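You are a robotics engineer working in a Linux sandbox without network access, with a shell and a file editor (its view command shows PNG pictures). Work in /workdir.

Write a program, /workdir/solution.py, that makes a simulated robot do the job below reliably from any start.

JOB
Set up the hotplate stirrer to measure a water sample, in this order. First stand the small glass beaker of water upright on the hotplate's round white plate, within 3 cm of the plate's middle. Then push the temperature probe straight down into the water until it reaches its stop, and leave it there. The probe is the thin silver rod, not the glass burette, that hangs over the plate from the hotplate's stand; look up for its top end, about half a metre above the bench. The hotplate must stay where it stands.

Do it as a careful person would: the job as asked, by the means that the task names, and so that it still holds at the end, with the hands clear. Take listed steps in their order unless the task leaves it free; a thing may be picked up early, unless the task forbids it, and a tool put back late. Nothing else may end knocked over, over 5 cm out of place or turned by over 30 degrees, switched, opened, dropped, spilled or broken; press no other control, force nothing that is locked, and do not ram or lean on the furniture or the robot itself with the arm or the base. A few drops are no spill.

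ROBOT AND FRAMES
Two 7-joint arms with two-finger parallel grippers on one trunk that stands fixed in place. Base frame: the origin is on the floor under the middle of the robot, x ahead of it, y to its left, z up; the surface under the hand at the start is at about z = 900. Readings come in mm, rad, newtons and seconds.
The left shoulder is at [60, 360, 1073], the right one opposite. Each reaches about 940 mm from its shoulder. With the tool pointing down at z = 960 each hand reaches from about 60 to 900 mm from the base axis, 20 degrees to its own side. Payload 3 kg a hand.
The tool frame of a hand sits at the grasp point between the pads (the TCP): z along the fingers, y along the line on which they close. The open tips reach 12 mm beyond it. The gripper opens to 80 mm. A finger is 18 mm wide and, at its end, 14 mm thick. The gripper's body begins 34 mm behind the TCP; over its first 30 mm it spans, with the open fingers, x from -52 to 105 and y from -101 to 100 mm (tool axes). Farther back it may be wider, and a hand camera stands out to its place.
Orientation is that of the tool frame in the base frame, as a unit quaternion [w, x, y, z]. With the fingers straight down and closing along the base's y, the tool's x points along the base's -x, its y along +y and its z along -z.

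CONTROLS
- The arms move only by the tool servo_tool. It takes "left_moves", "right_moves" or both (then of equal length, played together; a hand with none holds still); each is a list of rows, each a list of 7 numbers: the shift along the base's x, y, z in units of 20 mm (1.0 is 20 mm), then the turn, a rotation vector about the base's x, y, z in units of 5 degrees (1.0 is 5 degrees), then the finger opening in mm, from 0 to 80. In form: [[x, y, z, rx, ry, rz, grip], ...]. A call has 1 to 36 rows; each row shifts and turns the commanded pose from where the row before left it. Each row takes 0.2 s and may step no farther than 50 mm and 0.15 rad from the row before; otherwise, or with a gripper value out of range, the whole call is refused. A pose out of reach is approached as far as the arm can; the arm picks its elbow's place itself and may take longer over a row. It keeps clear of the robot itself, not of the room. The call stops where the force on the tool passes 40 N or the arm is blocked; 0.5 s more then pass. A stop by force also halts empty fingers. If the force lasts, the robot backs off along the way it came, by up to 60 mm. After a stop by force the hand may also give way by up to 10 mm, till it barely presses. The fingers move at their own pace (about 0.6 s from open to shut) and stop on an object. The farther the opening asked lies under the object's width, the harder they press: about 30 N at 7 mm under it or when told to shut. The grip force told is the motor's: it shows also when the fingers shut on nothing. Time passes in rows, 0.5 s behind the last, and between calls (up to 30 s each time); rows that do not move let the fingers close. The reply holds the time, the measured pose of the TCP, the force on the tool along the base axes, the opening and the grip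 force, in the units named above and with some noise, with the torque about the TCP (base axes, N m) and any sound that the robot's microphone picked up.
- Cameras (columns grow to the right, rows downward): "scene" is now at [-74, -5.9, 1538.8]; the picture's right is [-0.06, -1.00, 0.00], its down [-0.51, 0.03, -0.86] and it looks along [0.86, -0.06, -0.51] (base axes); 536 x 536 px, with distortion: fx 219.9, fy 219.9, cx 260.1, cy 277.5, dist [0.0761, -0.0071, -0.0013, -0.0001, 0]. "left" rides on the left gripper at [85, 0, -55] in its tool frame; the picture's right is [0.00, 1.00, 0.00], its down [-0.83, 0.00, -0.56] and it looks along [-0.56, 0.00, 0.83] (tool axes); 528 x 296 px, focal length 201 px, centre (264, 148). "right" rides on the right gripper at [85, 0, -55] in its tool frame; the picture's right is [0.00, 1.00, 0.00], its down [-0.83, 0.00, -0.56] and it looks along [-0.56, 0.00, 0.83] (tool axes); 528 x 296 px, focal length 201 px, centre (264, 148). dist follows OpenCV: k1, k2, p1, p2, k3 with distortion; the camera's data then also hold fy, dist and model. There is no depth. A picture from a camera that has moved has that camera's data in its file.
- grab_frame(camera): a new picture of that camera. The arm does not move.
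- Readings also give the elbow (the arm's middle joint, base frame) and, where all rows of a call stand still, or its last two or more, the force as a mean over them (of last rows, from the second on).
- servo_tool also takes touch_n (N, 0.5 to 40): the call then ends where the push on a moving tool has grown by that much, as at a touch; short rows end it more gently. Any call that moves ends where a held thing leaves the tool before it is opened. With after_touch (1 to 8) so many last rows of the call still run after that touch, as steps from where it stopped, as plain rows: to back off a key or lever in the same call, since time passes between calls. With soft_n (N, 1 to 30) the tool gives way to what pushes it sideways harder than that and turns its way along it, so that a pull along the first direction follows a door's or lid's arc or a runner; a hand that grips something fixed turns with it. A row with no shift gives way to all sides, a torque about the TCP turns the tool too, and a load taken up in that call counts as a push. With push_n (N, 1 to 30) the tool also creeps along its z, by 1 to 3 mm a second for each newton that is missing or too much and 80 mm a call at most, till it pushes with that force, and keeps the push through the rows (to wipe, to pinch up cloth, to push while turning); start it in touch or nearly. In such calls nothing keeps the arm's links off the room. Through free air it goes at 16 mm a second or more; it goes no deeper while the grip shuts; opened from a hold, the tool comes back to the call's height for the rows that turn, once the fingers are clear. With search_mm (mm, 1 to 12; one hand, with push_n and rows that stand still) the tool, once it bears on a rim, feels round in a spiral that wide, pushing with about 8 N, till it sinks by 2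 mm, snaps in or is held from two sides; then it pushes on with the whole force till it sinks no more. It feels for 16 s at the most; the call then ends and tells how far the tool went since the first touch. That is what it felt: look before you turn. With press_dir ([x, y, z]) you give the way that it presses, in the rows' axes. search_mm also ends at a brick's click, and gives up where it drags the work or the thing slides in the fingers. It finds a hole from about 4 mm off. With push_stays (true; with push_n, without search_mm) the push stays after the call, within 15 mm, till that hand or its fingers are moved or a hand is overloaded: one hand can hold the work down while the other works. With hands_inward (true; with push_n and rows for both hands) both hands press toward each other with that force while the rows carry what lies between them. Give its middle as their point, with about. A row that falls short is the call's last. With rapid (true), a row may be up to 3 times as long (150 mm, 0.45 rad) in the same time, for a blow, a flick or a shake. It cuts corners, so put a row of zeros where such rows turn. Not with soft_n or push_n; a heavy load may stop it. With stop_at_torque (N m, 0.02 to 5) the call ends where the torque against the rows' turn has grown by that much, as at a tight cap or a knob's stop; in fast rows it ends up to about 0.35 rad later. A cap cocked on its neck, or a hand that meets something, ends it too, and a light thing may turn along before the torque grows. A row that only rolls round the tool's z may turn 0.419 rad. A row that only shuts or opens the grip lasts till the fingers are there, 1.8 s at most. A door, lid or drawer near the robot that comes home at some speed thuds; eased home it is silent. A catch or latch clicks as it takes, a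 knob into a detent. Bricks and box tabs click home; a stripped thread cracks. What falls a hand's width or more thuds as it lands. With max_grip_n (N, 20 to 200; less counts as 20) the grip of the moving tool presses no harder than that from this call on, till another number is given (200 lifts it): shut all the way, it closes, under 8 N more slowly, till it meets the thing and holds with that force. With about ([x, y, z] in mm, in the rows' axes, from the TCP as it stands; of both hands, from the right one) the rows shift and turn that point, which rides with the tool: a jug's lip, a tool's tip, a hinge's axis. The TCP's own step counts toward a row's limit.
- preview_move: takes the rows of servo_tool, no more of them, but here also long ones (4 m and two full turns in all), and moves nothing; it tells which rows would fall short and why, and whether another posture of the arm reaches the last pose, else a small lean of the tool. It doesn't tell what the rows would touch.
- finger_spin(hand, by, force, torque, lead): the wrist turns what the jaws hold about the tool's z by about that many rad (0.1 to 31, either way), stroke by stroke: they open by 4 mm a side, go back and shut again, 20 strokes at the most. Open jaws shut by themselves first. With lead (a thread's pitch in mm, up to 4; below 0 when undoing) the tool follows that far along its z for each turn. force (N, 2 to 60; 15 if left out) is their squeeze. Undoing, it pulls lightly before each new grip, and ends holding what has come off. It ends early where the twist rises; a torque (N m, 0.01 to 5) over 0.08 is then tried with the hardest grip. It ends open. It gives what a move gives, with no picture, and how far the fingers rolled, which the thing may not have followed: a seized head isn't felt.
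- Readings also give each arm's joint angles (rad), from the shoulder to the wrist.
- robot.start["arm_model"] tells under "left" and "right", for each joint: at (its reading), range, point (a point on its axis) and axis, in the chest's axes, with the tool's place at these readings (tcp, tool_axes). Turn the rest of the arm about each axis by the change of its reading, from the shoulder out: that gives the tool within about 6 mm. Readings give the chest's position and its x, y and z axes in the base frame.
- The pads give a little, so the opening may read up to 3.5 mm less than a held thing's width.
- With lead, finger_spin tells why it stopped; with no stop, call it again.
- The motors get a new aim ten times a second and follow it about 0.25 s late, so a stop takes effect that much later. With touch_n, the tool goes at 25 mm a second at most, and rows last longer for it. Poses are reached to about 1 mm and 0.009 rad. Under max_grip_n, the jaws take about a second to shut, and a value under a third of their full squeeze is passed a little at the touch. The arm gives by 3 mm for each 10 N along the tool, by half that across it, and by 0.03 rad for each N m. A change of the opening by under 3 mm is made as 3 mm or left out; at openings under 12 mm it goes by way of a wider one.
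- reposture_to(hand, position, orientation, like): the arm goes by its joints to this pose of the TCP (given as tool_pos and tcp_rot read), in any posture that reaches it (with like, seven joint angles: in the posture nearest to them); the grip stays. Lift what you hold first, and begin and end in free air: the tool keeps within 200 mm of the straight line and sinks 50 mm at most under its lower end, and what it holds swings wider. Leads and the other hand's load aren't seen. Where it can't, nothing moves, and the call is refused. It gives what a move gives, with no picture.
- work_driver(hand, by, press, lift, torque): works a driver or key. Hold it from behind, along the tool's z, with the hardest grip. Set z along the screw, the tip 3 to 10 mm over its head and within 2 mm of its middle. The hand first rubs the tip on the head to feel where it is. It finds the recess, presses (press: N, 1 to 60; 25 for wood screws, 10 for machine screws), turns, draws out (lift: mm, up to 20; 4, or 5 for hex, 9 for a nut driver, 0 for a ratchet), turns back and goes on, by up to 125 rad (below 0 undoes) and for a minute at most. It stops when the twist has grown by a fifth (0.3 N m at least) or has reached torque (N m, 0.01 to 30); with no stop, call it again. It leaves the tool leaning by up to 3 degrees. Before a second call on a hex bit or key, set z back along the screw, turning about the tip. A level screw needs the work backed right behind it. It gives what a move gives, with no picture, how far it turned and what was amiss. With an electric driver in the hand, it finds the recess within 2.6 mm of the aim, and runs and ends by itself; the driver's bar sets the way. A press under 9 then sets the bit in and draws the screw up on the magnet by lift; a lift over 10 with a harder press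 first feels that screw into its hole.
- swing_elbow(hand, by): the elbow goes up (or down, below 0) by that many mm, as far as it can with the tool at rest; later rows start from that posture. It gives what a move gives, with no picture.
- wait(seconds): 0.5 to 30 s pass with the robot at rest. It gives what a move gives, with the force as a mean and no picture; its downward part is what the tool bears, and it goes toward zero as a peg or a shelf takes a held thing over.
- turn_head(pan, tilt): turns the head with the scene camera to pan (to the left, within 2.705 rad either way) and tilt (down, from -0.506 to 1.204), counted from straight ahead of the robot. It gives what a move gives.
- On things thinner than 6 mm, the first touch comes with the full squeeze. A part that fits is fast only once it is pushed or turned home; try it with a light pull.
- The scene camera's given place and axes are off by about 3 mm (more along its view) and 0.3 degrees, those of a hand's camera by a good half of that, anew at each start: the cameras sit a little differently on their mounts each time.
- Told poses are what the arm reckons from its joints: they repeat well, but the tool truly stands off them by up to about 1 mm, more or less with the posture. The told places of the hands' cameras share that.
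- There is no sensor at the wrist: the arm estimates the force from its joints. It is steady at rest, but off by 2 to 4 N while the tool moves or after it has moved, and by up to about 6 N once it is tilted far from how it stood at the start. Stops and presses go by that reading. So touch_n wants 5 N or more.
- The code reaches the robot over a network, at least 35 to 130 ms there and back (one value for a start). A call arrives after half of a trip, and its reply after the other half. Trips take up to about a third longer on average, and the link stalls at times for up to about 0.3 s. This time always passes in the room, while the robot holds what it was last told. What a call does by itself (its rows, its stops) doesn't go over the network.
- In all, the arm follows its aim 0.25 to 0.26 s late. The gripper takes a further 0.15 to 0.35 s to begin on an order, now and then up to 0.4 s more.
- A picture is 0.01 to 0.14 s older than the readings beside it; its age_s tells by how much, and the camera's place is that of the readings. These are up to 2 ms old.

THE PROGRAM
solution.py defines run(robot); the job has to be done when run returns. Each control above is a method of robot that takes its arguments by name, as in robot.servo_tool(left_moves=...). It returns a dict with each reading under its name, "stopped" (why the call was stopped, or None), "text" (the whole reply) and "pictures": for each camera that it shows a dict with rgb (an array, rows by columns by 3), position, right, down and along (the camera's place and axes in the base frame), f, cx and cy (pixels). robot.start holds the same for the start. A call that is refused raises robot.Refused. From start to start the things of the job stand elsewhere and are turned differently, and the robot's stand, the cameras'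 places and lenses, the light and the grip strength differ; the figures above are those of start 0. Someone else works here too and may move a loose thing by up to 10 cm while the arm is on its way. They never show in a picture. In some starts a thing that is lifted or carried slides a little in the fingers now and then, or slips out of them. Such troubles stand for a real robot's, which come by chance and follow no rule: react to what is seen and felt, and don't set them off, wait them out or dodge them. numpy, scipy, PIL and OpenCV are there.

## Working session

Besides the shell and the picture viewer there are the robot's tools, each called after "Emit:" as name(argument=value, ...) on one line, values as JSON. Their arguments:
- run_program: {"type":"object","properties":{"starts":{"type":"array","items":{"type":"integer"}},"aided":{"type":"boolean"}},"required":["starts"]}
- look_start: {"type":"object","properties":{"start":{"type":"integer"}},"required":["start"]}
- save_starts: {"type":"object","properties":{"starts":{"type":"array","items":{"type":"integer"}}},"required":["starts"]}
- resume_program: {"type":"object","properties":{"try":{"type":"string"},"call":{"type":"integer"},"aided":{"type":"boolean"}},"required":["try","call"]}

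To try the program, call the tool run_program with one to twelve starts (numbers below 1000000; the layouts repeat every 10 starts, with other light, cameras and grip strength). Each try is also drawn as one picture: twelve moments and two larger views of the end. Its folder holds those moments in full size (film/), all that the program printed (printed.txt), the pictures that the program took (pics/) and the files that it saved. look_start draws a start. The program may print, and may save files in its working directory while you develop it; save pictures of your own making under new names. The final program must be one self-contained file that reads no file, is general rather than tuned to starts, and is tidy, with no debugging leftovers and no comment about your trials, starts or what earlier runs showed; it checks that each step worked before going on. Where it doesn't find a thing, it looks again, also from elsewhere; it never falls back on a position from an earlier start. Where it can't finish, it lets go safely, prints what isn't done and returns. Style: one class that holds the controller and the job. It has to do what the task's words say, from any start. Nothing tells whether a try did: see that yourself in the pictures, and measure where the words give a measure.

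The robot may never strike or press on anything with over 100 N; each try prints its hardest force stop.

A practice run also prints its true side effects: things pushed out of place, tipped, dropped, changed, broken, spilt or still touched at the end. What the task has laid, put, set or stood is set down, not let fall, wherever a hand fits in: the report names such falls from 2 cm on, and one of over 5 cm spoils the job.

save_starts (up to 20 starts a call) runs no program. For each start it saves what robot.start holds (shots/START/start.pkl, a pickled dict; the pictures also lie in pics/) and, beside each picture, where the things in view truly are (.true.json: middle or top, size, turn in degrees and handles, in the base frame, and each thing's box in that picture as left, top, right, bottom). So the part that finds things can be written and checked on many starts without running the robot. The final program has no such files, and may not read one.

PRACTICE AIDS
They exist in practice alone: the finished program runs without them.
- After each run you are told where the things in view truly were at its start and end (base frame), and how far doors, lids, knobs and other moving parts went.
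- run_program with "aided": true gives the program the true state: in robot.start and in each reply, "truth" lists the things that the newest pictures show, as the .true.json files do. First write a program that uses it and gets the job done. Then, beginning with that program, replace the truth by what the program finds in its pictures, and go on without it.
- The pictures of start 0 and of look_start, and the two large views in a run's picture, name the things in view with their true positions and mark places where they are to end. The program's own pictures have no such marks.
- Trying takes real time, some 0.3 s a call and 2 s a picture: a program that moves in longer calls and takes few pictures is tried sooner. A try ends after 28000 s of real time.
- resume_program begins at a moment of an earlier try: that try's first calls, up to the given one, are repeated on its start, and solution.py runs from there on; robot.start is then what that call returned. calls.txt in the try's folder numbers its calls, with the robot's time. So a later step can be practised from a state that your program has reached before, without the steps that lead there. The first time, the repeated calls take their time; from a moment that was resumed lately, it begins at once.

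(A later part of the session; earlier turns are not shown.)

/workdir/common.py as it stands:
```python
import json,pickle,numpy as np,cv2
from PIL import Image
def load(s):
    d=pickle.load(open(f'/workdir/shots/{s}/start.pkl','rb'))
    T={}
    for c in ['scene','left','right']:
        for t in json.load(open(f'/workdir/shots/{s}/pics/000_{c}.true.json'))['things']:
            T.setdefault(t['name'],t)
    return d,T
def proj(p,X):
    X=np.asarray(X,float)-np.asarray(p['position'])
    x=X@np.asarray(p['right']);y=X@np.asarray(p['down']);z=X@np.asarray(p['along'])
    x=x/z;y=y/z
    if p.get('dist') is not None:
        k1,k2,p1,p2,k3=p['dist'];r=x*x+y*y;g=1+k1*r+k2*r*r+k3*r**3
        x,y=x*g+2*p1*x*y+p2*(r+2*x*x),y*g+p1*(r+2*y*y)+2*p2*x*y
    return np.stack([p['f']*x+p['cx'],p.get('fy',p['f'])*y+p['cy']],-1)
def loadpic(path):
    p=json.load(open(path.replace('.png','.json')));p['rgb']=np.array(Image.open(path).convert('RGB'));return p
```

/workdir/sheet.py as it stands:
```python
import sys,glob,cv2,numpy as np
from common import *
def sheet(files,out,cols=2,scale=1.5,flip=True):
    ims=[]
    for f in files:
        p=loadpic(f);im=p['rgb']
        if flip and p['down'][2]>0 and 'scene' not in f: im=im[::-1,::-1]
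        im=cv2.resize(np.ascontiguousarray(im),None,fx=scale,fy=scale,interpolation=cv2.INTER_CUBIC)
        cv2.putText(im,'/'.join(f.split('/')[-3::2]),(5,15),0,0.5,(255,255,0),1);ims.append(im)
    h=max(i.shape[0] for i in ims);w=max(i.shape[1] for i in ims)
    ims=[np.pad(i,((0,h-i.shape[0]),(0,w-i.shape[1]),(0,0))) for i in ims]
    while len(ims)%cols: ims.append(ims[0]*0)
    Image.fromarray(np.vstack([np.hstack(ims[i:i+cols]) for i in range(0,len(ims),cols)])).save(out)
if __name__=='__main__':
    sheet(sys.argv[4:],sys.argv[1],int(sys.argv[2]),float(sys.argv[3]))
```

Emit:
run_program(starts=[100,101])

```text
start 100: the program ran to its end; ended at 78 s after 55 calls; force stops 0; side effects: none; picture: runs/011_start100/film.png
truly, at the start (base frame, mm): small glass beaker middle [365.0, -55.0, 936.0], turned 82.0 degrees; round hot plate top [613.0, -79.0, 983.0], turned -90.0 degrees; temperature probe middle [630.0, -68.0, 1350.0], slid to 0.0 (shut 0.0, open 108.0); plastic stopper middle [545.0, 433.0, 1109.0], turned -90.0 degrees; burette middle [604.0, -77.0, 1278.0], turned -90.0 degrees; stoppered tube middle [545.0, 433.0, 1007.0], turned -90.0 degrees; burette valve middle [612.0, -96.0, 1150.0], turned to 0.0 degrees (shut 0.0, open 180.0); glass stopper middle [804.0, 303.0, 1097.0], turned -98.0 degrees; nozzle cap middle [519.0, 533.0, 1035.0], turned -40.0 degrees; heating mantle middle [605.0, -412.0, 974.0], turned -90.0 degrees; mantle knob middle [522.0, -453.0, 964.0], turned to 0.0 degrees (shut 0.0, open 270.0); round flask middle [413.0, -281.0, 1017.0], turned 123.0 degrees; glass stopper middle [816.0, 181.0, 1108.0], turned 110.0 degrees; volumetric flask middle [592.0, 359.0, 965.0], turned -8.0 degrees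; volumetric flask middle [543.0, 358.0, 966.0], turned -42.0 degrees; volumetric flask middle [592.0, 275.0, 972.0], turned -21.0 degrees
truly, at the end (base frame, mm): small glass beaker middle [624.0, -70.0, 1019.0], turned 77.0 degrees; round hot plate top [613.0, -78.0, 983.0], turned -90.0 degrees; temperature probe middle [630.0, -68.0, 1242.0], slid to 108.0 (shut 0.0, open 108.0); plastic stopper middle [545.0, 433.0, 1109.0], turned -90.0 degrees; burette middle [604.0, -77.0, 1278.0], turned -90.0 degrees; stoppered tube middle [545.0, 433.0, 1007.0], turned -90.0 degrees; burette valve middle [612.0, -96.0, 1150.0], turned to 0.0 degrees (shut 0.0, open 180.0); glass stopper middle [804.0, 303.0, 1097.0], turned -98.0 degrees; round flask middle [413.0, -281.0, 1017.0], turned 123.0 degrees; nozzle cap middle [519.0, 533.0, 1035.0], turned -40.0 degrees; glass stopper middle [816.0, 181.0, 1108.0], turned 110.0 degrees; volumetric flask middle [592.0, 359.0, 965.0], turned -8.0 degrees; volumetric flask middle [543.0, 358.0, 966.0], turned -42.0 degrees; stir knob middle [483.0, -97.0, 951.0], turned to 0.0 degrees (shut 0.0, open 270.0); volumetric flask middle [592.0, 275.0, 972.0], turned -21.0 degrees; volumetric flask middle [484.0, 351.0, 967.0], turned -16.0 degrees
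truly, parts that move: temperature probe slides from 0 (shut) to 108 (open) mm: 0 at the start, 0 to 108 on the way, 108 at the end; burette valve turns from 0 (shut) to 180 (open) degrees: 0 at the start, 0 to 0 on the way, 0 at the end; mantle knob turns from 0 (shut) to 270 (open) degrees: 0 at the start, 0 to 0 on the way, 0 at the end; stir knob turns from 0 (shut) to 270 (open) degrees: 0 at the start, 0 to 0 on the way, 0 at the end; heat knob turns from 0 (shut) to 270 (open) degrees: 0 at the start, 0 to 0 on the way, 0 at the end; hotplate power switch turns from 0 (shut) to 24 (open) degrees: 0 at the start, 0 to 0 on the way, 0 at the end; pear funnel stopcock turns from 0 (shut) to 90 (open) degrees: 90 at the start, 90 to 90 on the way, 90 at the end; top stirrer drawer unit drawer slides from 0 (shut) to 475 (open) mm: 0 at the start, 0 to 0 on the way, 0 at the end
The plate's middle is at x 612, y -78.
The beaker stands 14 mm from the plate's middle and 6 mm from the probe's line.
The finger went 110 mm down from the probe's top.
The beaker stands 14 mm from the plate's middle and 5 mm from the probe's line.
Done: the beaker stands on the plate and the probe is down at its stop.

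start 101: the program ran to its end; ended at 85 s after 57 calls; force stops 0; side effects: none; picture: runs/011_start101/film.png
truly, at the start (base frame, mm): small glass beaker middle [560.0, -22.0, 936.0], turned -129.0 degrees; round hot plate top [813.0, 21.0, 983.0], turned -90.0 degrees; temperature probe middle [830.0, 32.0, 1350.0], slid to 0.0 (shut 0.0, open 108.0); plastic stopper middle [745.0, 533.0, 1109.0], turned -90.0 degrees; round flask middle [613.0, -181.0, 1017.0], turned 123.0 degrees; volumetric flask middle [618.0, 376.0, 967.0], turned -3.0 degrees; volumetric flask middle [609.0, 424.0, 969.0], turned -50.0 degrees; mantle knob middle [722.0, -353.0, 964.0], turned to 0.0 degrees (shut 0.0, open 270.0); volumetric flask middle [674.0, 372.0, 969.0], turned -29.0 degrees; stoppered tube middle [745.0, 533.0, 1007.0], turned -90.0 degrees; volumetric flask middle [684.0, 451.0, 967.0], turned -16.0 degrees; volumetric flask middle [727.0, 369.0, 970.0], turned 5.0 degrees; burette middle [804.0, 23.0, 1278.0], turned -90.0 degrees; volumetric flask middle [743.0, 458.0, 966.0], turned -42.0 degrees; heating mantle middle [805.0, -312.0, 974.0], turned -90.0 degrees; nozzle cap middle [719.0, 633.0, 1035.0], turned -40.0 degrees
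truly, at the end (base frame, mm): small glass beaker middle [826.0, 30.0, 1019.0], turned -131.0 degrees; round hot plate top [813.0, 22.0, 983.0], turned -90.0 degrees; temperature probe middle [830.0, 32.0, 1242.0], slid to 108.0 (shut 0.0, open 108.0); burette middle [804.0, 23.0, 1278.0], turned -90.0 degrees; burette valve middle [812.0, 4.0, 1150.0], turned to 0.0 degrees (shut 0.0, open 180.0); plastic stopper middle [745.0, 533.0, 1109.0], turned -90.0 degrees; round flask middle [613.0, -181.0, 1017.0], turned 123.0 degrees; stir knob middle [683.0, 3.0, 951.0], turned to 0.0 degrees (shut 0.0, open 270.0); volumetric flask middle [618.0, 376.0, 967.0], turned -3.0 degrees; volumetric flask middle [609.0, 424.0, 969.0], turned -50.0 degrees; volumetric flask middle [674.0, 372.0, 969.0], turned -29.0 degrees; heat knob middle [683.0, 69.0, 951.0], turned to 0.0 degrees (shut 0.0, open 270.0); stoppered tube middle [745.0, 533.0, 1007.0], turned -90.0 degrees; volumetric flask middle [684.0, 451.0, 967.0], turned -16.0 degrees; volumetric flask middle [727.0, 369.0, 970.0], turned 5.0 degrees; small separating funnel middle [534.0, 173.0, 923.0], turned -93.0 degrees
truly, parts that move: temperature probe slides from 0 (shut) to 108 (open) mm: 0 at the start, 0 to 108 on the way, 108 at the end; mantle knob turns from 0 (shut) to 270 (open) degrees: 0 at the start, 0 to 0 on the way, 0 at the end; burette valve turns from 0 (shut) to 180 (open) degrees: 0 at the start, 0 to 0 on the way, 0 at the end; stir knob turns from 0 (shut) to 270 (open) degrees: 0 at the start, 0 to 0 on the way, 0 at the end; heat knob turns from 0 (shut) to 270 (open) degrees: 0 at the start, 0 to 0 on the way, 0 at the end; hotplate power switch turns from 0 (shut) to 24 (open) degrees: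 0 at the start, 0 to 0 on the way, 0 at the end; pear funnel stopcock turns from 0 (shut) to 90 (open) degrees: 90 at the start, 90 to 90 on the way, 90 at the end; top stirrer drawer unit drawer slides from 0 (shut) to 475 (open) mm: 0 at the start, 0 to 0 on the way, 0 at the end
The plate's middle is at x 813, y 21.
The beaker stands 16 mm from the plate's middle and 4 mm from the probe's line.
The finger went 110 mm down from the probe's top.
The beaker stands 17 mm from the plate's middle and 3 mm from the probe's line.
Done: the beaker stands on the plate and the probe is down at its stop.
```

View /workdir/runs/011_start101/film.png

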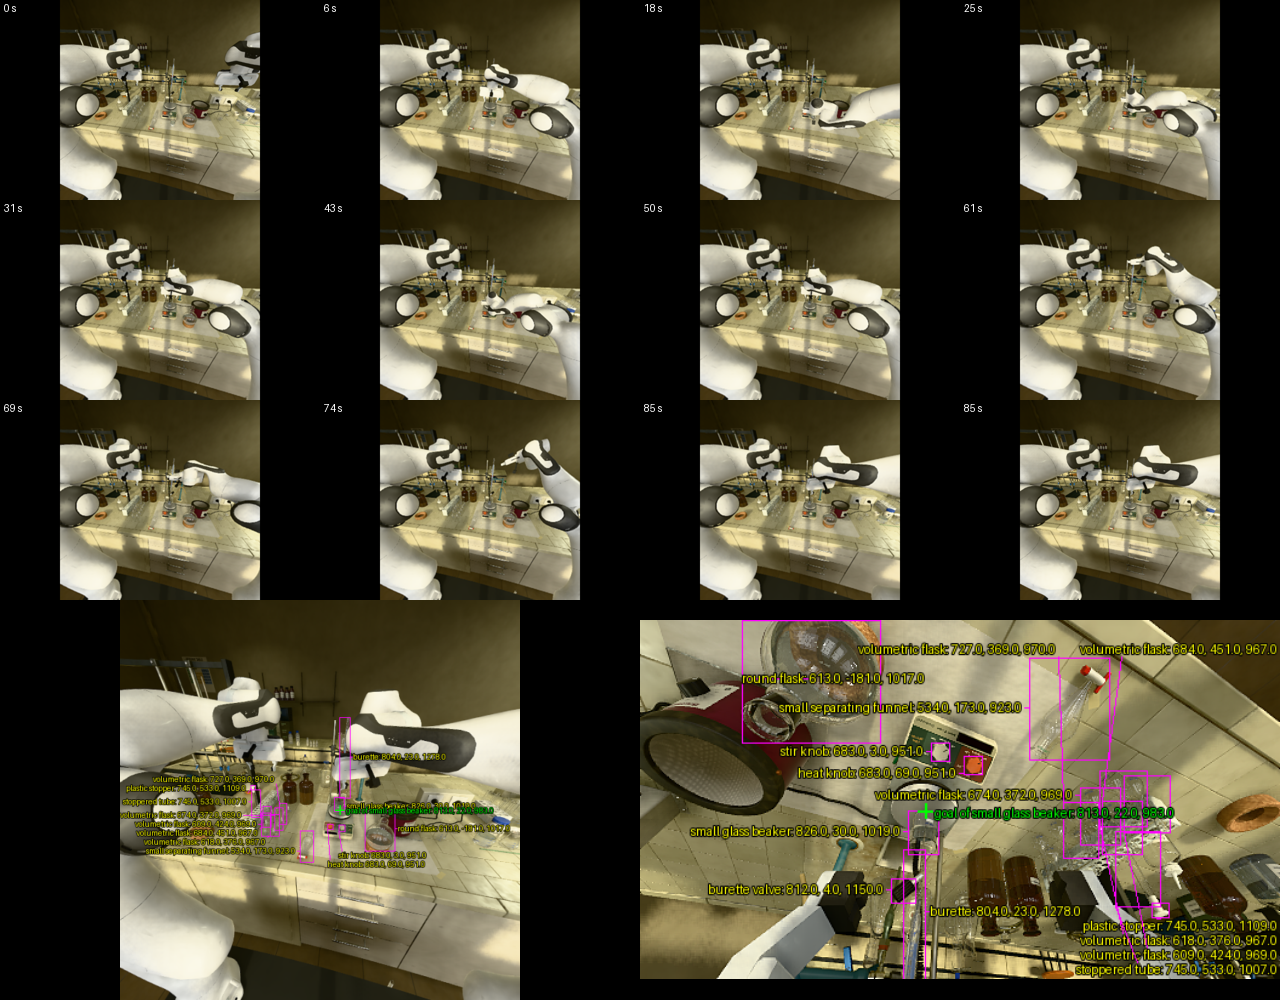

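```bash
cd /workdir && ls runs/011_start101/pics | head -40 && python3 sheet.py pics/a.png 3 1 $(ls runs/011_start101/pics/*right.png | tail -n +2)
```

```text
000_left.json
000_left.png
000_right.json
000_right.png
000_scene.json
000_scene.png
003_right.json
003_right.png
006_right.json
006_right.png
008_right.json
008_right.png
012_right.json
012_right.png
027_right.json
027_right.png
029_right.json
029_right.png
041_right.json
041_right.png
043_right.json
043_right.png
047_right.json
047_right.png
049_right.json
049_right.png
062_right.json
062_right.png
066_right.json
066_right.png
068_right.json
068_right.png
```

View /workdir/pics/a.png

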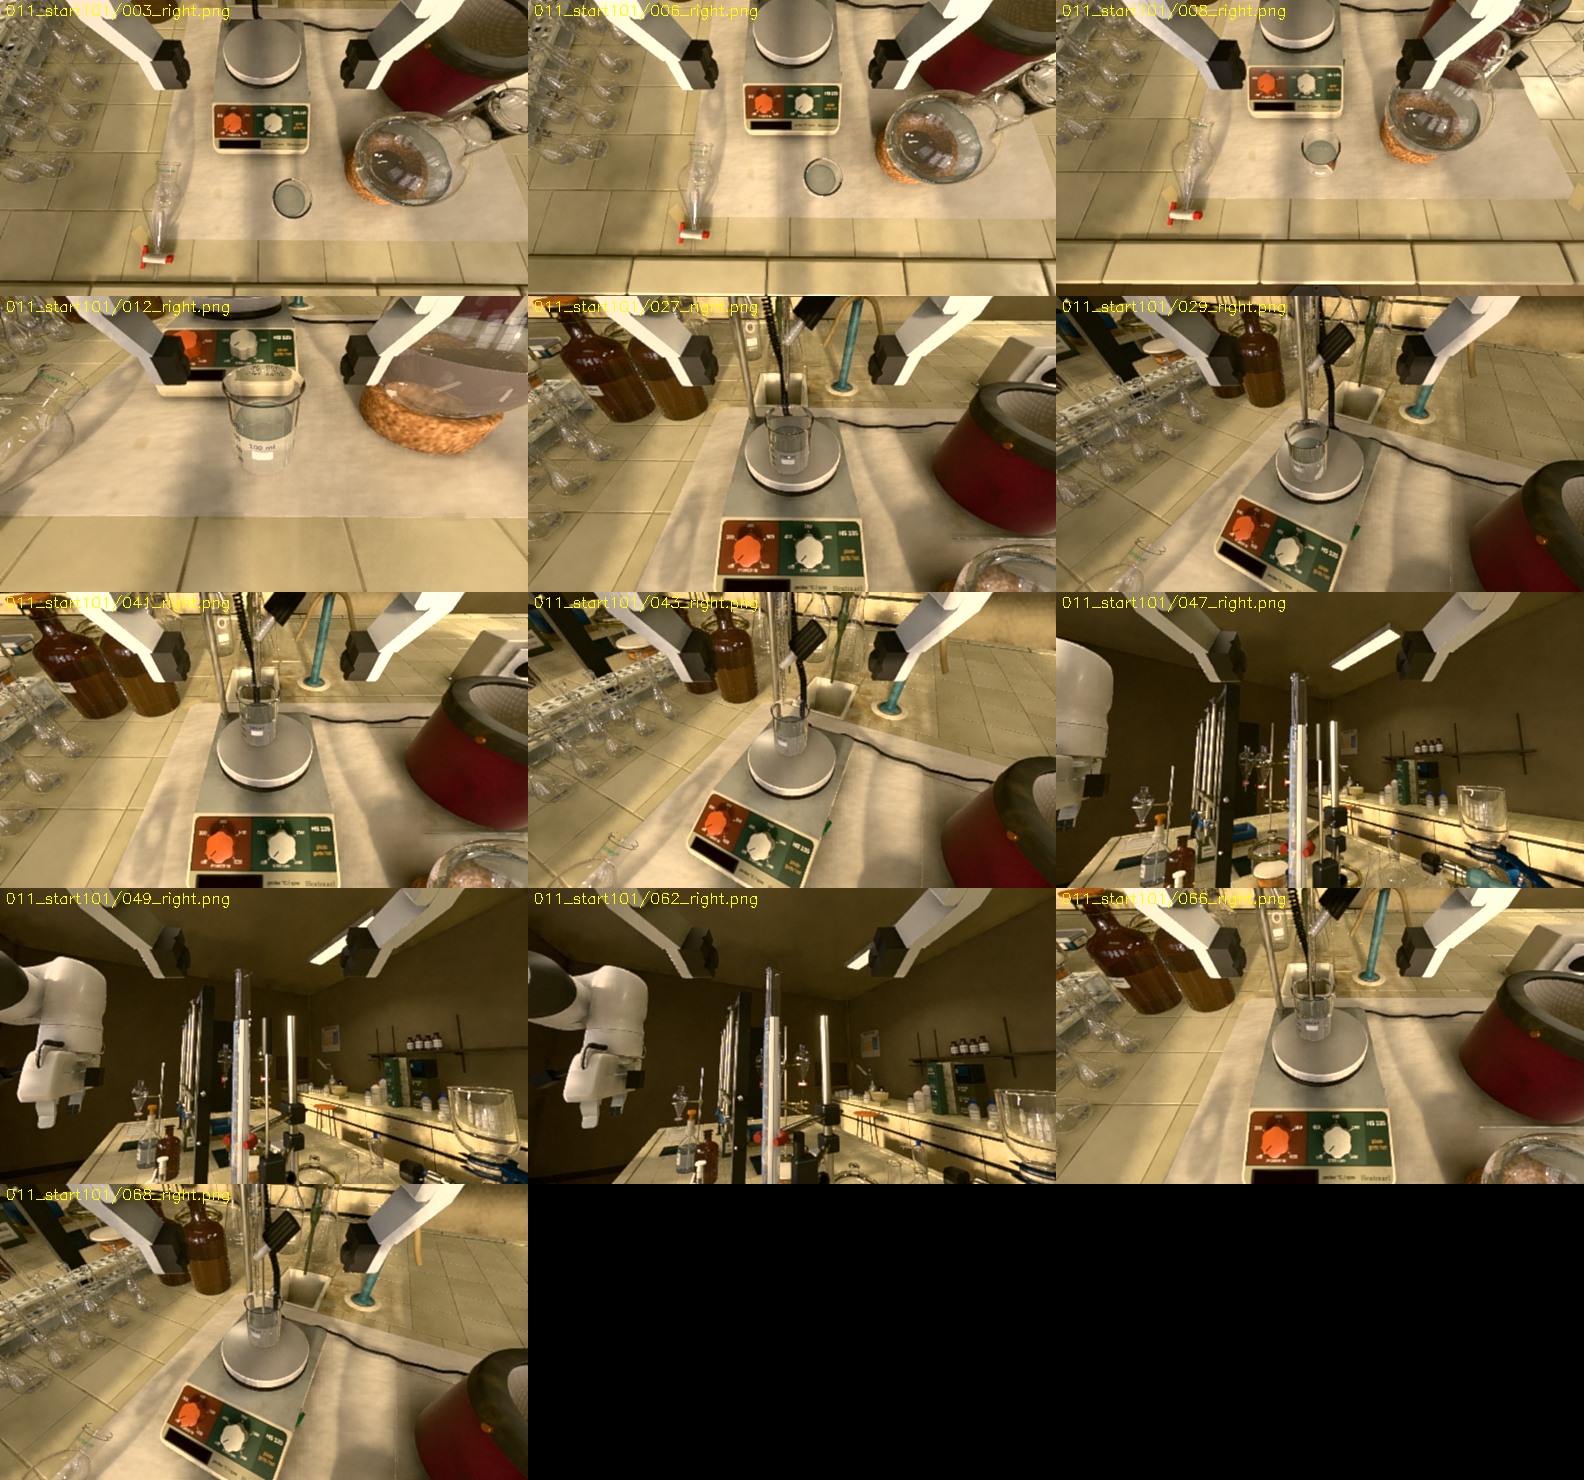

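Emit:
run_program(starts=[102,103,104,105,106,107,108,109])

```text
start 102: the program ran to its end; ended at 85 s after 55 calls; force stops 0; side effects: none; picture: runs/012_start102/film.png
truly, at the start (base frame, mm): small glass beaker middle [364.0, 65.0, 936.0], turned -74.0 degrees; round hot plate top [613.0, 21.0, 983.0], turned -90.0 degrees; temperature probe middle [630.0, 32.0, 1350.0], slid to 0.0 (shut 0.0, open 108.0); plastic stopper middle [545.0, 533.0, 1109.0], turned -90.0 degrees; glass stopper middle [804.0, 403.0, 1097.0], turned -98.0 degrees; glass stopper middle [816.0, 281.0, 1108.0], turned 110.0 degrees; burette middle [604.0, 23.0, 1278.0], turned -90.0 degrees; stoppered tube middle [545.0, 533.0, 1007.0], turned -90.0 degrees; mantle knob middle [522.0, -353.0, 964.0], turned to 0.0 degrees (shut 0.0, open 270.0); heating mantle middle [605.0, -312.0, 974.0], turned -90.0 degrees; volumetric flask middle [592.0, 375.0, 972.0], turned -21.0 degrees; volumetric flask middle [527.0, 369.0, 970.0], turned 5.0 degrees; volumetric flask middle [661.0, 372.0, 971.0], turned -47.0 degrees; volumetric flask middle [474.0, 372.0, 969.0], turned -29.0 degrees; volumetric flask middle [592.0, 459.0, 965.0], turned -8.0 degrees; volumetric flask middle [543.0, 458.0, 966.0], turned -42.0 degrees
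truly, at the end (base frame, mm): small glass beaker middle [626.0, 30.0, 1019.0], turned -74.0 degrees; round hot plate top [613.0, 22.0, 983.0], turned -90.0 degrees; temperature probe middle [630.0, 32.0, 1242.0], slid to 108.0 (shut 0.0, open 108.0); plastic stopper middle [545.0, 533.0, 1109.0], turned -90.0 degrees; burette middle [604.0, 23.0, 1278.0], turned -90.0 degrees; burette valve middle [612.0, 4.0, 1150.0], turned to 0.0 degrees (shut 0.0, open 180.0); glass stopper middle [804.0, 403.0, 1097.0], turned -98.0 degrees; glass stopper middle [816.0, 281.0, 1108.0], turned 110.0 degrees; round flask middle [413.0, -181.0, 1017.0], turned 123.0 degrees; stoppered tube middle [545.0, 533.0, 1007.0], turned -90.0 degrees; volumetric flask middle [592.0, 375.0, 972.0], turned -21.0 degrees; volumetric flask middle [527.0, 369.0, 970.0], turned 5.0 degrees; stir knob middle [483.0, 3.0, 951.0], turned to 0.0 degrees (shut 0.0, open 270.0); volumetric flask middle [661.0, 372.0, 971.0], turned -47.0 degrees; volumetric flask middle [474.0, 372.0, 969.0], turned -29.0 degrees; heat knob middle [483.0, 69.0, 951.0], turned to 0.0 degrees (shut 0.0, open 270.0)
truly, parts that move: temperature probe slides from 0 (shut) to 108 (open) mm: 0 at the start, 0 to 108 on the way, 108 at the end; mantle knob turns from 0 (shut) to 270 (open) degrees: 0 at the start, 0 to 0 on the way, 0 at the end; burette valve turns from 0 (shut) to 180 (open) degrees: 0 at the start, 0 to 0 on the way, 0 at the end; stir knob turns from 0 (shut) to 270 (open) degrees: 0 at the start, 0 to 0 on the way, 0 at the end; heat knob turns from 0 (shut) to 270 (open) degrees: 0 at the start, 0 to 0 on the way, 0 at the end; hotplate power switch turns from 0 (shut) to 24 (open) degrees: 0 at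 the start, 0 to 0 on the way, 0 at the end; pear funnel stopcock turns from 0 (shut) to 90 (open) degrees: 90 at the start, 90 to 90 on the way, 90 at the end; top stirrer drawer unit drawer slides from 0 (shut) to 475 (open) mm: 0 at the start, 0 to 0 on the way, 0 at the end
The plate's middle is at x 613, y 22.
The beaker stands 15 mm from the plate's middle and 5 mm from the probe's line.
The finger went 110 mm down from the probe's top.
The beaker stands 16 mm from the plate's middle and 4 mm from the probe's line.
Done: the beaker stands on the plate and the probe is down at its stop.

start 103: the program ran to its end; ended at 84 s after 55 calls; force stops 0; side effects: none; picture: runs/012_start103/film.png
truly, at the start (base frame, mm): small glass beaker middle [395.0, 58.0, 936.0], turned -103.0 degrees; round hot plate top [663.0, 21.0, 983.0], turned -90.0 degrees; temperature probe middle [680.0, 32.0, 1350.0], slid to 0.0 (shut 0.0, open 108.0); plastic stopper middle [595.0, 533.0, 1109.0], turned -90.0 degrees; mantle knob middle [572.0, -353.0, 964.0], turned to 0.0 degrees (shut 0.0, open 270.0); burette middle [654.0, 23.0, 1278.0], turned -90.0 degrees; stoppered tube middle [595.0, 533.0, 1007.0], turned -90.0 degrees; glass stopper middle [854.0, 403.0, 1097.0], turned -98.0 degrees; heating mantle middle [655.0, -312.0, 974.0], turned -90.0 degrees; volumetric flask middle [577.0, 369.0, 970.0], turned 5.0 degrees; glass stopper middle [866.0, 281.0, 1108.0], turned 110.0 degrees; volumetric flask middle [524.0, 372.0, 969.0], turned -29.0 degrees; volumetric flask middle [642.0, 375.0, 972.0], turned -21.0 degrees; volumetric flask middle [534.0, 451.0, 967.0], turned -16.0 degrees; round flask middle [463.0, -181.0, 1017.0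], turned 123.0 degrees; volumetric flask middle [593.0, 458.0, 966.0], turned -42.0 degrees
truly, at the end (base frame, mm): small glass beaker middle [676.0, 29.0, 1019.0], turned -101.0 degrees; round hot plate top [663.0, 22.0, 983.0], turned -90.0 degrees; temperature probe middle [680.0, 32.0, 1242.0], slid to 108.0 (shut 0.0, open 108.0); plastic stopper middle [595.0, 533.0, 1109.0], turned -90.0 degrees; burette middle [654.0, 23.0, 1278.0], turned -90.0 degrees; burette valve middle [662.0, 4.0, 1150.0], turned to 0.0 degrees (shut 0.0, open 180.0); round flask middle [463.0, -181.0, 1017.0], turned 123.0 degrees; stoppered tube middle [595.0, 533.0, 1007.0], turned -90.0 degrees; glass stopper middle [854.0, 403.0, 1097.0], turned -98.0 degrees; volumetric flask middle [577.0, 369.0, 970.0], turned 5.0 degrees; glass stopper middle [866.0, 281.0, 1108.0], turned 110.0 degrees; stir knob middle [533.0, 3.0, 951.0], turned to 0.0 degrees (shut 0.0, open 270.0); volumetric flask middle [524.0, 372.0, 969.0], turned -29.0 degrees; volumetric flask middle [642.0, 375.0, 972.0], turned -21.0 degrees; heat knob middle [533.0, 69.0, 951.0], turned to 0.0 degrees (shut 0.0, open 270.0); volumetric flask middle [534.0, 451.0, 967.0], turned -16.0 degrees
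truly, parts that move: temperature probe slides from 0 (shut) to 108 (open) mm: 0 at the start, 0 to 108 on the way, 108 at the end; mantle knob turns from 0 (shut) to 270 (open) degrees: 0 at the start, 0 to 0 on the way, 0 at the end; burette valve turns from 0 (shut) to 180 (open) degrees: 0 at the start, 0 to 0 on the way, 0 at the end; stir knob turns from 0 (shut) to 270 (open) degrees: 0 at the start, 0 to 0 on the way, 0 at the end; heat knob turns from 0 (shut) to 270 (open) degrees: 0 at the start, 0 to 0 on the way, 0 at the end; hotplate power switch turns from 0 (shut) to 24 (open) degrees: 0 at the start, 0 to 0 on the way, 0 at the end; pear funnel stopcock turns from 0 (shut) to 90 (open) degrees: 90 at the start, 90 to 90 on the way, 90 at the end; top stirrer drawer unit drawer slides from 0 (shut) to 475 (open) mm: 0 at the start, 0 to 0 on the way, 0 at the end
The plate's middle is at x 664, y 22.
The beaker stands 17 mm from the plate's middle and 4 mm from the probe's line.
The finger went 110 mm down from the probe's top.
The beaker stands 15 mm from the plate's middle and 5 mm from the probe's line.
Done: the beaker stands on the plate and the probe is down at its stop.

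start 104: the program ran to its end; ended at 78 s after 56 calls; force stops 0; side effects: none; picture: runs/012_start104/film.png
truly, at the start (base frame, mm): small glass beaker middle [425.0, 98.0, 936.0], turned 62.0 degrees; round hot plate top [663.0, 71.0, 983.0], turned -90.0 degrees; temperature probe middle [680.0, 82.0, 1350.0], slid to 0.0 (shut 0.0, open 108.0); burette middle [654.0, 73.0, 1278.0], turned -90.0 degrees; plastic stopper middle [595.0, 583.0, 1109.0], turned -90.0 degrees; mantle knob middle [572.0, -303.0, 964.0], turned to 0.0 degrees (shut 0.0, open 270.0); glass stopper middle [866.0, 331.0, 1108.0], turned 110.0 degrees; burette valve middle [662.0, 54.0, 1150.0], turned to 0.0 degrees (shut 0.0, open 180.0); glass stopper middle [854.0, 453.0, 1097.0], turned -98.0 degrees; volumetric flask middle [577.0, 419.0, 970.0], turned 5.0 degrees; heating mantle middle [655.0, -262.0, 974.0], turned -90.0 degrees; volumetric flask middle [524.0, 422.0, 969.0], turned -29.0 degrees; volumetric flask middle [642.0, 425.0, 972.0], turned -21.0 degrees; stoppered tube middle [595.0, 583.0, 1007.0], turned -90.0 degrees; volumetric flask middle [468.0, 426.0, 967.0], turned -3.0 degrees; small glass beaker middle [605.0, -460.0, 936.0], turned -94.0 degrees
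truly, at the end (base frame, mm): small glass beaker middle [675.0, 79.0, 1019.0], turned 57.0 degrees; round hot plate top [663.0, 72.0, 983.0], turned -90.0 degrees; temperature probe middle [680.0, 82.0, 1242.0], slid to 108.0 (shut 0.0, open 108.0); burette middle [654.0, 73.0, 1278.0], turned -90.0 degrees; plastic stopper middle [595.0, 583.0, 1109.0], turned -90.0 degrees; burette valve middle [662.0, 54.0, 1150.0], turned to 0.0 degrees (shut 0.0, open 180.0); round flask middle [463.0, -131.0, 1017.0], turned 123.0 degrees; glass stopper middle [866.0, 331.0, 1108.0], turned 110.0 degrees; glass stopper middle [854.0, 453.0, 1097.0], turned -98.0 degrees; stir knob middle [533.0, 53.0, 951.0], turned to 0.0 degrees (shut 0.0, open 270.0); volumetric flask middle [577.0, 419.0, 970.0], turned 5.0 degrees; volumetric flask middle [524.0, 422.0, 969.0], turned -29.0 degrees; volumetric flask middle [642.0, 425.0, 972.0], turned -21.0 degrees; stoppered tube middle [595.0, 583.0, 1007.0], turned -90.0 degrees; heat knob middle [533.0, 119.0, 951.0], turned to 0.0 degrees (shut 0.0, open 270.0); volumetric flask middle [468.0, 426.0, 967.0], turned -3.0 degrees
truly, parts that move: temperature probe slides from 0 (shut) to 108 (open) mm: 0 at the start, 0 to 108 on the way, 108 at the end; mantle knob turns from 0 (shut) to 270 (open) degrees: 0 at the start, 0 to 0 on the way, 0 at the end; burette valve turns from 0 (shut) to 180 (open) degrees: 0 at the start, 0 to 0 on the way, 0 at the end; stir knob turns from 0 (shut) to 270 (open) degrees: 0 at the start, 0 to 0 on the way, 0 at the end; heat knob turns from 0 (shut) to 270 (open) degrees: 0 at the start, 0 to 0 on the way, 0 at the end; hotplate power switch turns from 0 (shut) to 24 (open) degrees: 0 at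 the start, 0 to 0 on the way, 0 at the end; pear funnel stopcock turns from 0 (shut) to 90 (open) degrees: 90 at the start, 90 to 90 on the way, 90 at the end; top stirrer drawer unit drawer slides from 0 (shut) to 475 (open) mm: 0 at the start, 0 to 0 on the way, 0 at the end
The plate's middle is at x 663, y 72.
The beaker stands 14 mm from the plate's middle and 6 mm from the probe's line.
The finger went 110 mm down from the probe's top.
The beaker stands 16 mm from the plate's middle and 4 mm from the probe's line.
Done: the beaker stands on the plate and the probe is down at its stop.

start 105: the program ran to its end; ended at 81 s after 56 calls; force stops 0; side effects: none; picture: runs/012_start105/film.png
truly, at the start (base frame, mm): small glass beaker middle [381.0, 3.0, 936.0], turned -5.0 degrees; round hot plate top [613.0, 21.0, 983.0], turned -90.0 degrees; temperature probe middle [630.0, 32.0, 1350.0], slid to 0.0 (shut 0.0, open 108.0); plastic stopper middle [545.0, 533.0, 1109.0], turned -90.0 degrees; glass stopper middle [804.0, 403.0, 1097.0], turned -98.0 degrees; glass stopper middle [816.0, 281.0, 1108.0], turned 110.0 degrees; burette middle [604.0, 23.0, 1278.0], turned -90.0 degrees; stoppered tube middle [545.0, 533.0, 1007.0], turned -90.0 degrees; mantle knob middle [522.0, -353.0, 964.0], turned to 0.0 degrees (shut 0.0, open 270.0); heating mantle middle [605.0, -312.0, 974.0], turned -90.0 degrees; volumetric flask middle [592.0, 375.0, 972.0], turned -21.0 degrees; volumetric flask middle [527.0, 369.0, 970.0], turned 5.0 degrees; volumetric flask middle [661.0, 372.0, 971.0], turned -47.0 degrees; volumetric flask middle [474.0, 372.0, 969.0], turned -29.0 degrees; volumetric flask middle [592.0, 459.0, 965.0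], turned -8.0 degrees; volumetric flask middle [543.0, 458.0, 966.0], turned -42.0 degrees
truly, at the end (base frame, mm): small glass beaker middle [625.0, 29.0, 1019.0], turned -6.0 degrees; round hot plate top [613.0, 22.0, 983.0], turned -90.0 degrees; temperature probe middle [630.0, 32.0, 1242.0], slid to 108.0 (shut 0.0, open 108.0); plastic stopper middle [545.0, 533.0, 1109.0], turned -90.0 degrees; burette middle [604.0, 23.0, 1278.0], turned -90.0 degrees; burette valve middle [612.0, 4.0, 1150.0], turned to 0.0 degrees (shut 0.0, open 180.0); glass stopper middle [804.0, 403.0, 1097.0], turned -98.0 degrees; glass stopper middle [816.0, 281.0, 1108.0], turned 110.0 degrees; round flask middle [413.0, -181.0, 1017.0], turned 123.0 degrees; stoppered tube middle [545.0, 533.0, 1007.0], turned -90.0 degrees; volumetric flask middle [592.0, 375.0, 972.0], turned -21.0 degrees; volumetric flask middle [527.0, 369.0, 970.0], turned 5.0 degrees; stir knob middle [483.0, 3.0, 951.0], turned to 0.0 degrees (shut 0.0, open 270.0); volumetric flask middle [661.0, 372.0, 971.0], turned -47.0 degrees; volumetric flask middle [474.0, 372.0, 969.0], turned -29.0 degrees; heat knob middle [483.0, 69.0, 951.0], turned to 0.0 degrees (shut 0.0, open 270.0)
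truly, parts that move: temperature probe slides from 0 (shut) to 108 (open) mm: 0 at the start, 0 to 108 on the way, 108 at the end; mantle knob turns from 0 (shut) to 270 (open) degrees: 0 at the start, 0 to 0 on the way, 0 at the end; burette valve turns from 0 (shut) to 180 (open) degrees: 0 at the start, 0 to 0 on the way, 0 at the end; stir knob turns from 0 (shut) to 270 (open) degrees: 0 at the start, 0 to 0 on the way, 0 at the end; heat knob turns from 0 (shut) to 270 (open) degrees: 0 at the start, 0 to 0 on the way, 0 at the end; hotplate power switch turns from 0 (shut) to 24 (open) degrees: 0 at the start, 0 to 0 on the way, 0 at the end; pear funnel stopcock turns from 0 (shut) to 90 (open) degrees: 90 at the start, 90 to 90 on the way, 90 at the end; top stirrer drawer unit drawer slides from 0 (shut) to 475 (open) mm: 0 at the start, 0 to 0 on the way, 0 at the end
The plate's middle is at x 612, y 20.
The beaker stands 15 mm from the plate's middle and 5 mm from the probe's line.
The finger went 110 mm down from the probe's top.
The beaker stands 15 mm from the plate's middle and 5 mm from the probe's line.
Done: the beaker stands on the plate and the probe is down at its stop.

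start 106: the program ran to its end; ended at 80 s after 55 calls; force stops 0; side effects: none; picture: runs/012_start106/film.png
truly, at the start (base frame, mm): small glass beaker middle [452.0, 84.0, 936.0], turned -8.0 degrees; round hot plate top [713.0, 21.0, 983.0], turned -90.0 degrees; temperature probe middle [730.0, 32.0, 1350.0], slid to 0.0 (shut 0.0, open 108.0); plastic stopper middle [645.0, 533.0, 1109.0], turned -90.0 degrees; mantle knob middle [622.0, -353.0, 964.0], turned to 0.0 degrees (shut 0.0, open 270.0); stoppered tube middle [645.0, 533.0, 1007.0], turned -90.0 degrees; burette middle [704.0, 23.0, 1278.0], turned -90.0 degrees; volumetric flask middle [574.0, 372.0, 969.0], turned -29.0 degrees; volumetric flask middle [627.0, 369.0, 970.0], turned 5.0 degrees; round flask middle [513.0, -181.0, 1017.0], turned 123.0 degrees; volumetric flask middle [518.0, 376.0, 967.0], turned -3.0 degrees; heating mantle middle [705.0, -312.0, 974.0], turned -90.0 degrees; volumetric flask middle [509.0, 424.0, 969.0], turned -50.0 degrees; volumetric flask middle [584.0, 451.0, 967.0], turned -16.0 degrees; volumetric flask middle [692.0, 375.0, 972.0], turned -21.0 degrees; volumetric flask middle [643.0, 458.0, 966.0], turned -42.0 degrees
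truly, at the end (base frame, mm): small glass beaker middle [724.0, 29.0, 1019.0], turned -8.0 degrees; round hot plate top [713.0, 22.0, 983.0], turned -90.0 degrees; temperature probe middle [730.0, 32.0, 1242.0], slid to 108.0 (shut 0.0, open 108.0); plastic stopper middle [645.0, 533.0, 1109.0], turned -90.0 degrees; burette middle [704.0, 23.0, 1278.0], turned -90.0 degrees; burette valve middle [712.0, 4.0, 1150.0], turned to 0.0 degrees (shut 0.0, open 180.0); round flask middle [513.0, -181.0, 1017.0], turned 123.0 degrees; stoppered tube middle [645.0, 533.0, 1007.0], turned -90.0 degrees; volumetric flask middle [574.0, 372.0, 969.0], turned -29.0 degrees; stir knob middle [583.0, 3.0, 951.0], turned to 0.0 degrees (shut 0.0, open 270.0); volumetric flask middle [627.0, 369.0, 970.0], turned 5.0 degrees; volumetric flask middle [518.0, 376.0, 967.0], turned -3.0 degrees; volumetric flask middle [509.0, 424.0, 969.0], turned -50.0 degrees; volumetric flask middle [584.0, 451.0, 967.0], turned -16.0 degrees; heat knob middle [583.0, 69.0, 951.0], turned to 0.0 degrees (shut 0.0, open 270.0); volumetric flask middle [692.0, 375.0, 972.0], turned -21.0 degrees
truly, parts that move: temperature probe slides from 0 (shut) to 108 (open) mm: 0 at the start, 0 to 108 on the way, 108 at the end; mantle knob turns from 0 (shut) to 270 (open) degrees: 0 at the start, 0 to 0 on the way, 0 at the end; burette valve turns from 0 (shut) to 180 (open) degrees: 0 at the start, 0 to 0 on the way, 0 at the end; stir knob turns from 0 (shut) to 270 (open) degrees: 0 at the start, 0 to 0 on the way, 0 at the end; heat knob turns from 0 (shut) to 270 (open) degrees: 0 at the start, 0 to 0 on the way, 0 at the end; hotplate power switch turns from 0 (shut) to 24 (open) degrees: 0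 at the start, 0 to 0 on the way, 0 at the end; pear funnel stopcock turns from 0 (shut) to 90 (open) degrees: 90 at the start, 90 to 90 on the way, 90 at the end; top stirrer drawer unit drawer slides from 0 (shut) to 475 (open) mm: 0 at the start, 0 to 0 on the way, 0 at the end
The plate's middle is at x 712, y 21.
The beaker stands 14 mm from the plate's middle and 6 mm from the probe's line.
The finger went 108 mm down from the probe's top.
The beaker stands 14 mm from the plate's middle and 6 mm from the probe's line.
Done: the beaker stands on the plate and the probe is down at its stop.

start 107: the program ran to its end; ended at 86 s after 56 calls; force stops 0; side effects: none; picture: runs/012_start107/film.png
truly, at the start (base frame, mm): small glass beaker middle [490.0, -111.0, 936.0], turned -96.0 degrees; round hot plate top [713.0, -179.0, 983.0], turned -90.0 degrees; temperature probe middle [730.0, -168.0, 1350.0], slid to 0.0 (shut 0.0, open 108.0); plastic stopper middle [645.0, 333.0, 1109.0], turned -90.0 degrees; nozzle cap middle [619.0, 433.0, 1035.0], turned -40.0 degrees; stoppered tube middle [645.0, 333.0, 1007.0], turned -90.0 degrees; dispensing bottle middle [619.0, 433.0, 960.0], turned -40.0 degrees; volumetric flask middle [584.0, 251.0, 967.0], turned -16.0 degrees; volumetric flask middle [643.0, 258.0, 966.0], turned -42.0 degrees; volumetric flask middle [509.0, 224.0, 969.0], turned -50.0 degrees; volumetric flask middle [692.0, 259.0, 965.0], turned -8.0 degrees; long test tube rack middle [712.0, 321.0, 940.0], turned 0.0 degrees; volumetric flask middle [574.0, 172.0, 969.0], turned -29.0 degrees; volumetric flask middle [518.0, 176.0, 967.0], turned -3.0 degrees; volumetric flask middle [627.0, 169.0, 970.0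], turned 5.0 degrees; glass stopper middle [664.0, 714.0, 1099.0], turned 110.0 degrees
truly, at the end (base frame, mm): small glass beaker middle [724.0, -171.0, 1019.0], turned -99.0 degrees; round hot plate top [713.0, -178.0, 983.0], turned -90.0 degrees; temperature probe middle [730.0, -168.0, 1242.0], slid to 108.0 (shut 0.0, open 108.0); plastic stopper middle [645.0, 333.0, 1109.0], turned -90.0 degrees; burette middle [704.0, -177.0, 1278.0], turned -90.0 degrees; nozzle cap middle [619.0, 433.0, 1035.0], turned -40.0 degrees; stoppered tube middle [645.0, 333.0, 1007.0], turned -90.0 degrees; burette valve middle [712.0, -196.0, 1150.0], turned to 0.0 degrees (shut 0.0, open 180.0); round flask middle [513.0, -381.0, 1017.0], turned 123.0 degrees; stir knob middle [583.0, -197.0, 951.0], turned to 0.0 degrees (shut 0.0, open 270.0); dispensing bottle middle [619.0, 433.0, 960.0], turned -40.0 degrees; heat knob middle [583.0, -131.0, 951.0], turned to 0.0 degrees (shut 0.0, open 270.0); volumetric flask middle [584.0, 251.0, 967.0], turned -16.0 degrees; volumetric flask middle [643.0, 258.0, 966.0], turned -42.0 degrees; volumetric flask middle [509.0, 224.0, 969.0], turned -50.0 degrees; volumetric flask middle [692.0, 259.0, 965.0], turned -8.0 degrees
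truly, parts that move: temperature probe slides from 0 (shut) to 108 (open) mm: 0 at the start, 0 to 108 on the way, 108 at the end; burette valve turns from 0 (shut) to 180 (open) degrees: 0 at the start, 0 to 0 on the way, 0 at the end; stir knob turns from 0 (shut) to 270 (open) degrees: 0 at the start, 0 to 0 on the way, 0 at the end; heat knob turns from 0 (shut) to 270 (open) degrees: 0 at the start, 0 to 0 on the way, 0 at the end; pear funnel stopcock turns from 0 (shut) to 90 (open) degrees: 90 at the start, 90 to 90 on the way, 90 at the end; top stirrer drawer unit drawer slides from 0 (shut) to 475 (open) mm: 0 at the start, 0 to 0 on the way, 0 at the end; hotplate power switch turns from 0 (shut) to 24 (open) degrees: 0 at the start, 0 to 0 on the way, 0 at the end; bench tap knob turns from 0 (shut) to 180 (open) degrees: 0 at the start, 0 to 0 on the way, 0 at the end
The plate's middle is at x 713, y -179.
The beaker stands 14 mm from the plate's middle and 5 mm from the probe's line.
The finger went 111 mm down from the probe's top.
The beaker stands 14 mm from the plate's middle and 6 mm from the probe's line.
Done: the beaker stands on the plate and the probe is down at its stop.

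start 108: the program ran to its end; ended at 79 s after 56 calls; force stops 0; side effects: none; picture: runs/012_start108/film.png
truly, at the start (base frame, mm): small glass beaker middle [423.0, 27.0, 936.0], turned -4.0 degrees; round hot plate top [663.0, 71.0, 983.0], turned -90.0 degrees; temperature probe middle [680.0, 82.0, 1350.0], slid to 0.0 (shut 0.0, open 108.0); burette middle [654.0, 73.0, 1278.0], turned -90.0 degrees; plastic stopper middle [595.0, 583.0, 1109.0], turned -90.0 degrees; mantle knob middle [572.0, -303.0, 964.0], turned to 0.0 degrees (shut 0.0, open 270.0); glass stopper middle [866.0, 331.0, 1108.0], turned 110.0 degrees; burette valve middle [662.0, 54.0, 1150.0], turned to 0.0 degrees (shut 0.0, open 180.0); glass stopper middle [854.0, 453.0, 1097.0], turned -98.0 degrees; volumetric flask middle [577.0, 419.0, 970.0], turned 5.0 degrees; heating mantle middle [655.0, -262.0, 974.0], turned -90.0 degrees; volumetric flask middle [524.0, 422.0, 969.0], turned -29.0 degrees; volumetric flask middle [642.0, 425.0, 972.0], turned -21.0 degrees; stoppered tube middle [595.0, 583.0, 1007.0], turned -90.0 degrees; volumetric flask middle [468.0, 426.0, 967.0], turned -3.0 degrees; small glass beaker middle [605.0, -460.0, 936.0], turned -94.0 degrees
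truly, at the end (base frame, mm): small glass beaker middle [676.0, 79.0, 1019.0], turned 4.0 degrees; round hot plate top [663.0, 72.0, 983.0], turned -90.0 degrees; temperature probe middle [680.0, 82.0, 1242.0], slid to 108.0 (shut 0.0, open 108.0); burette middle [654.0, 73.0, 1278.0], turned -90.0 degrees; plastic stopper middle [595.0, 583.0, 1109.0], turned -90.0 degrees; burette valve middle [662.0, 54.0, 1150.0], turned to 0.0 degrees (shut 0.0, open 180.0); round flask middle [463.0, -131.0, 1017.0], turned 123.0 degrees; glass stopper middle [866.0, 331.0, 1108.0], turned 110.0 degrees; glass stopper middle [854.0, 453.0, 1097.0], turned -98.0 degrees; stir knob middle [533.0, 53.0, 951.0], turned to 0.0 degrees (shut 0.0, open 270.0); volumetric flask middle [577.0, 419.0, 970.0], turned 5.0 degrees; volumetric flask middle [524.0, 422.0, 969.0], turned -29.0 degrees; volumetric flask middle [642.0, 425.0, 972.0], turned -21.0 degrees; stoppered tube middle [595.0, 583.0, 1007.0], turned -90.0 degrees; heat knob middle [533.0, 119.0, 951.0], turned to 0.0 degrees (shut 0.0, open 270.0); volumetric flask middle [468.0, 426.0, 967.0], turned -3.0 degrees
truly, parts that move: temperature probe slides from 0 (shut) to 108 (open) mm: 0 at the start, 0 to 108 on the way, 108 at the end; mantle knob turns from 0 (shut) to 270 (open) degrees: 0 at the start, 0 to 0 on the way, 0 at the end; burette valve turns from 0 (shut) to 180 (open) degrees: 0 at the start, 0 to 0 on the way, 0 at the end; stir knob turns from 0 (shut) to 270 (open) degrees: 0 at the start, 0 to 0 on the way, 0 at the end; heat knob turns from 0 (shut) to 270 (open) degrees: 0 at the start, 0 to 0 on the way, 0 at the end; hotplate power switch turns from 0 (shut) to 24 (open) degrees: 0 at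 the start, 0 to 0 on the way, 0 at the end; pear funnel stopcock turns from 0 (shut) to 90 (open) degrees: 90 at the start, 90 to 90 on the way, 90 at the end; top stirrer drawer unit drawer slides from 0 (shut) to 475 (open) mm: 0 at the start, 0 to 0 on the way, 0 at the end
The plate's middle is at x 662, y 71.
The beaker stands 16 mm from the plate's middle and 4 mm from the probe's line.
The finger went 110 mm down from the probe's top.
The beaker stands 16 mm from the plate's middle and 4 mm from the probe's line.
Done: the beaker stands on the plate and the probe is down at its stop.

start 109: the program ran to its end; ended at 86 s after 61 calls; force stops 0; side effects: none; picture: runs/012_start109/film.png
truly, at the start (base frame, mm): small glass beaker middle [401.0, 83.0, 936.0], turned -156.0 degrees; round hot plate top [663.0, 71.0, 983.0], turned -90.0 degrees; temperature probe middle [680.0, 82.0, 1350.0], slid to 0.0 (shut 0.0, open 108.0); burette middle [654.0, 73.0, 1278.0], turned -90.0 degrees; plastic stopper middle [595.0, 583.0, 1109.0], turned -90.0 degrees; mantle knob middle [572.0, -303.0, 964.0], turned to 0.0 degrees (shut 0.0, open 270.0); glass stopper middle [866.0, 331.0, 1108.0], turned 110.0 degrees; burette valve middle [662.0, 54.0, 1150.0], turned to 0.0 degrees (shut 0.0, open 180.0); glass stopper middle [854.0, 453.0, 1097.0], turned -98.0 degrees; volumetric flask middle [577.0, 419.0, 970.0], turned 5.0 degrees; heating mantle middle [655.0, -262.0, 974.0], turned -90.0 degrees; volumetric flask middle [524.0, 422.0, 969.0], turned -29.0 degrees; volumetric flask middle [642.0, 425.0, 972.0], turned -21.0 degrees; stoppered tube middle [595.0, 583.0, 1007.0], turned -90.0 degrees; volumetric flask middle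 [468.0, 426.0, 967.0], turned -3.0 degrees; small glass beaker middle [605.0, -460.0, 936.0], turned -94.0 degrees
truly, at the end (base frame, mm): small glass beaker middle [674.0, 79.0, 1019.0], turned -158.0 degrees; round hot plate top [663.0, 72.0, 983.0], turned -90.0 degrees; temperature probe middle [680.0, 82.0, 1242.0], slid to 108.0 (shut 0.0, open 108.0); burette middle [654.0, 73.0, 1278.0], turned -90.0 degrees; plastic stopper middle [595.0, 583.0, 1109.0], turned -90.0 degrees; round flask middle [463.0, -131.0, 1017.0], turned 123.0 degrees; burette valve middle [662.0, 54.0, 1150.0], turned to 0.0 degrees (shut 0.0, open 180.0); glass stopper middle [866.0, 331.0, 1108.0], turned 110.0 degrees; glass stopper middle [854.0, 453.0, 1097.0], turned -98.0 degrees; volumetric flask middle [577.0, 419.0, 970.0], turned 5.0 degrees; volumetric flask middle [524.0, 422.0, 969.0], turned -29.0 degrees; volumetric flask middle [642.0, 425.0, 972.0], turned -21.0 degrees; stoppered tube middle [595.0, 583.0, 1007.0], turned -90.0 degrees; volumetric flask middle [468.0, 426.0, 967.0], turned -3.0 degrees; stir knob middle [533.0, 53.0, 951.0], turned to 0.0 degrees (shut 0.0, open 270.0); volumetric flask middle [711.0, 422.0, 971.0], turned -47.0 degrees
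truly, parts that move: temperature probe slides from 0 (shut) to 108 (open) mm: 0 at the start, 0 to 108 on the way, 108 at the end; mantle knob turns from 0 (shut) to 270 (open) degrees: 0 at the start, 0 to 0 on the way, 0 at the end; burette valve turns from 0 (shut) to 180 (open) degrees: 0 at the start, 0 to 0 on the way, 0 at the end; stir knob turns from 0 (shut) to 270 (open) degrees: 0 at the start, 0 to 0 on the way, 0 at the end; heat knob turns from 0 (shut) to 270 (open) degrees: 0 at the start, 0 to 0 on the way, 0 at the end; hotplate power switch turns from 0 (shut) to 24 (open) degrees: 0 at the start, 0 to 0 on the way, 0 at the end; pear funnel stopcock turns from 0 (shut) to 90 (open) degrees: 90 at the start, 90 to 90 on the way, 90 at the end; top stirrer drawer unit drawer slides from 0 (shut) to 475 (open) mm: 0 at the start, 0 to 0 on the way, 0 at the end
The plate's middle is at x 661, y 71.
The beaker stands 16 mm from the plate's middle and 4 mm from the probe's line.
The finger went 112 mm down from the probe's top.
Not done: push the probe down into the water (the raised probe is not to be seen).
```

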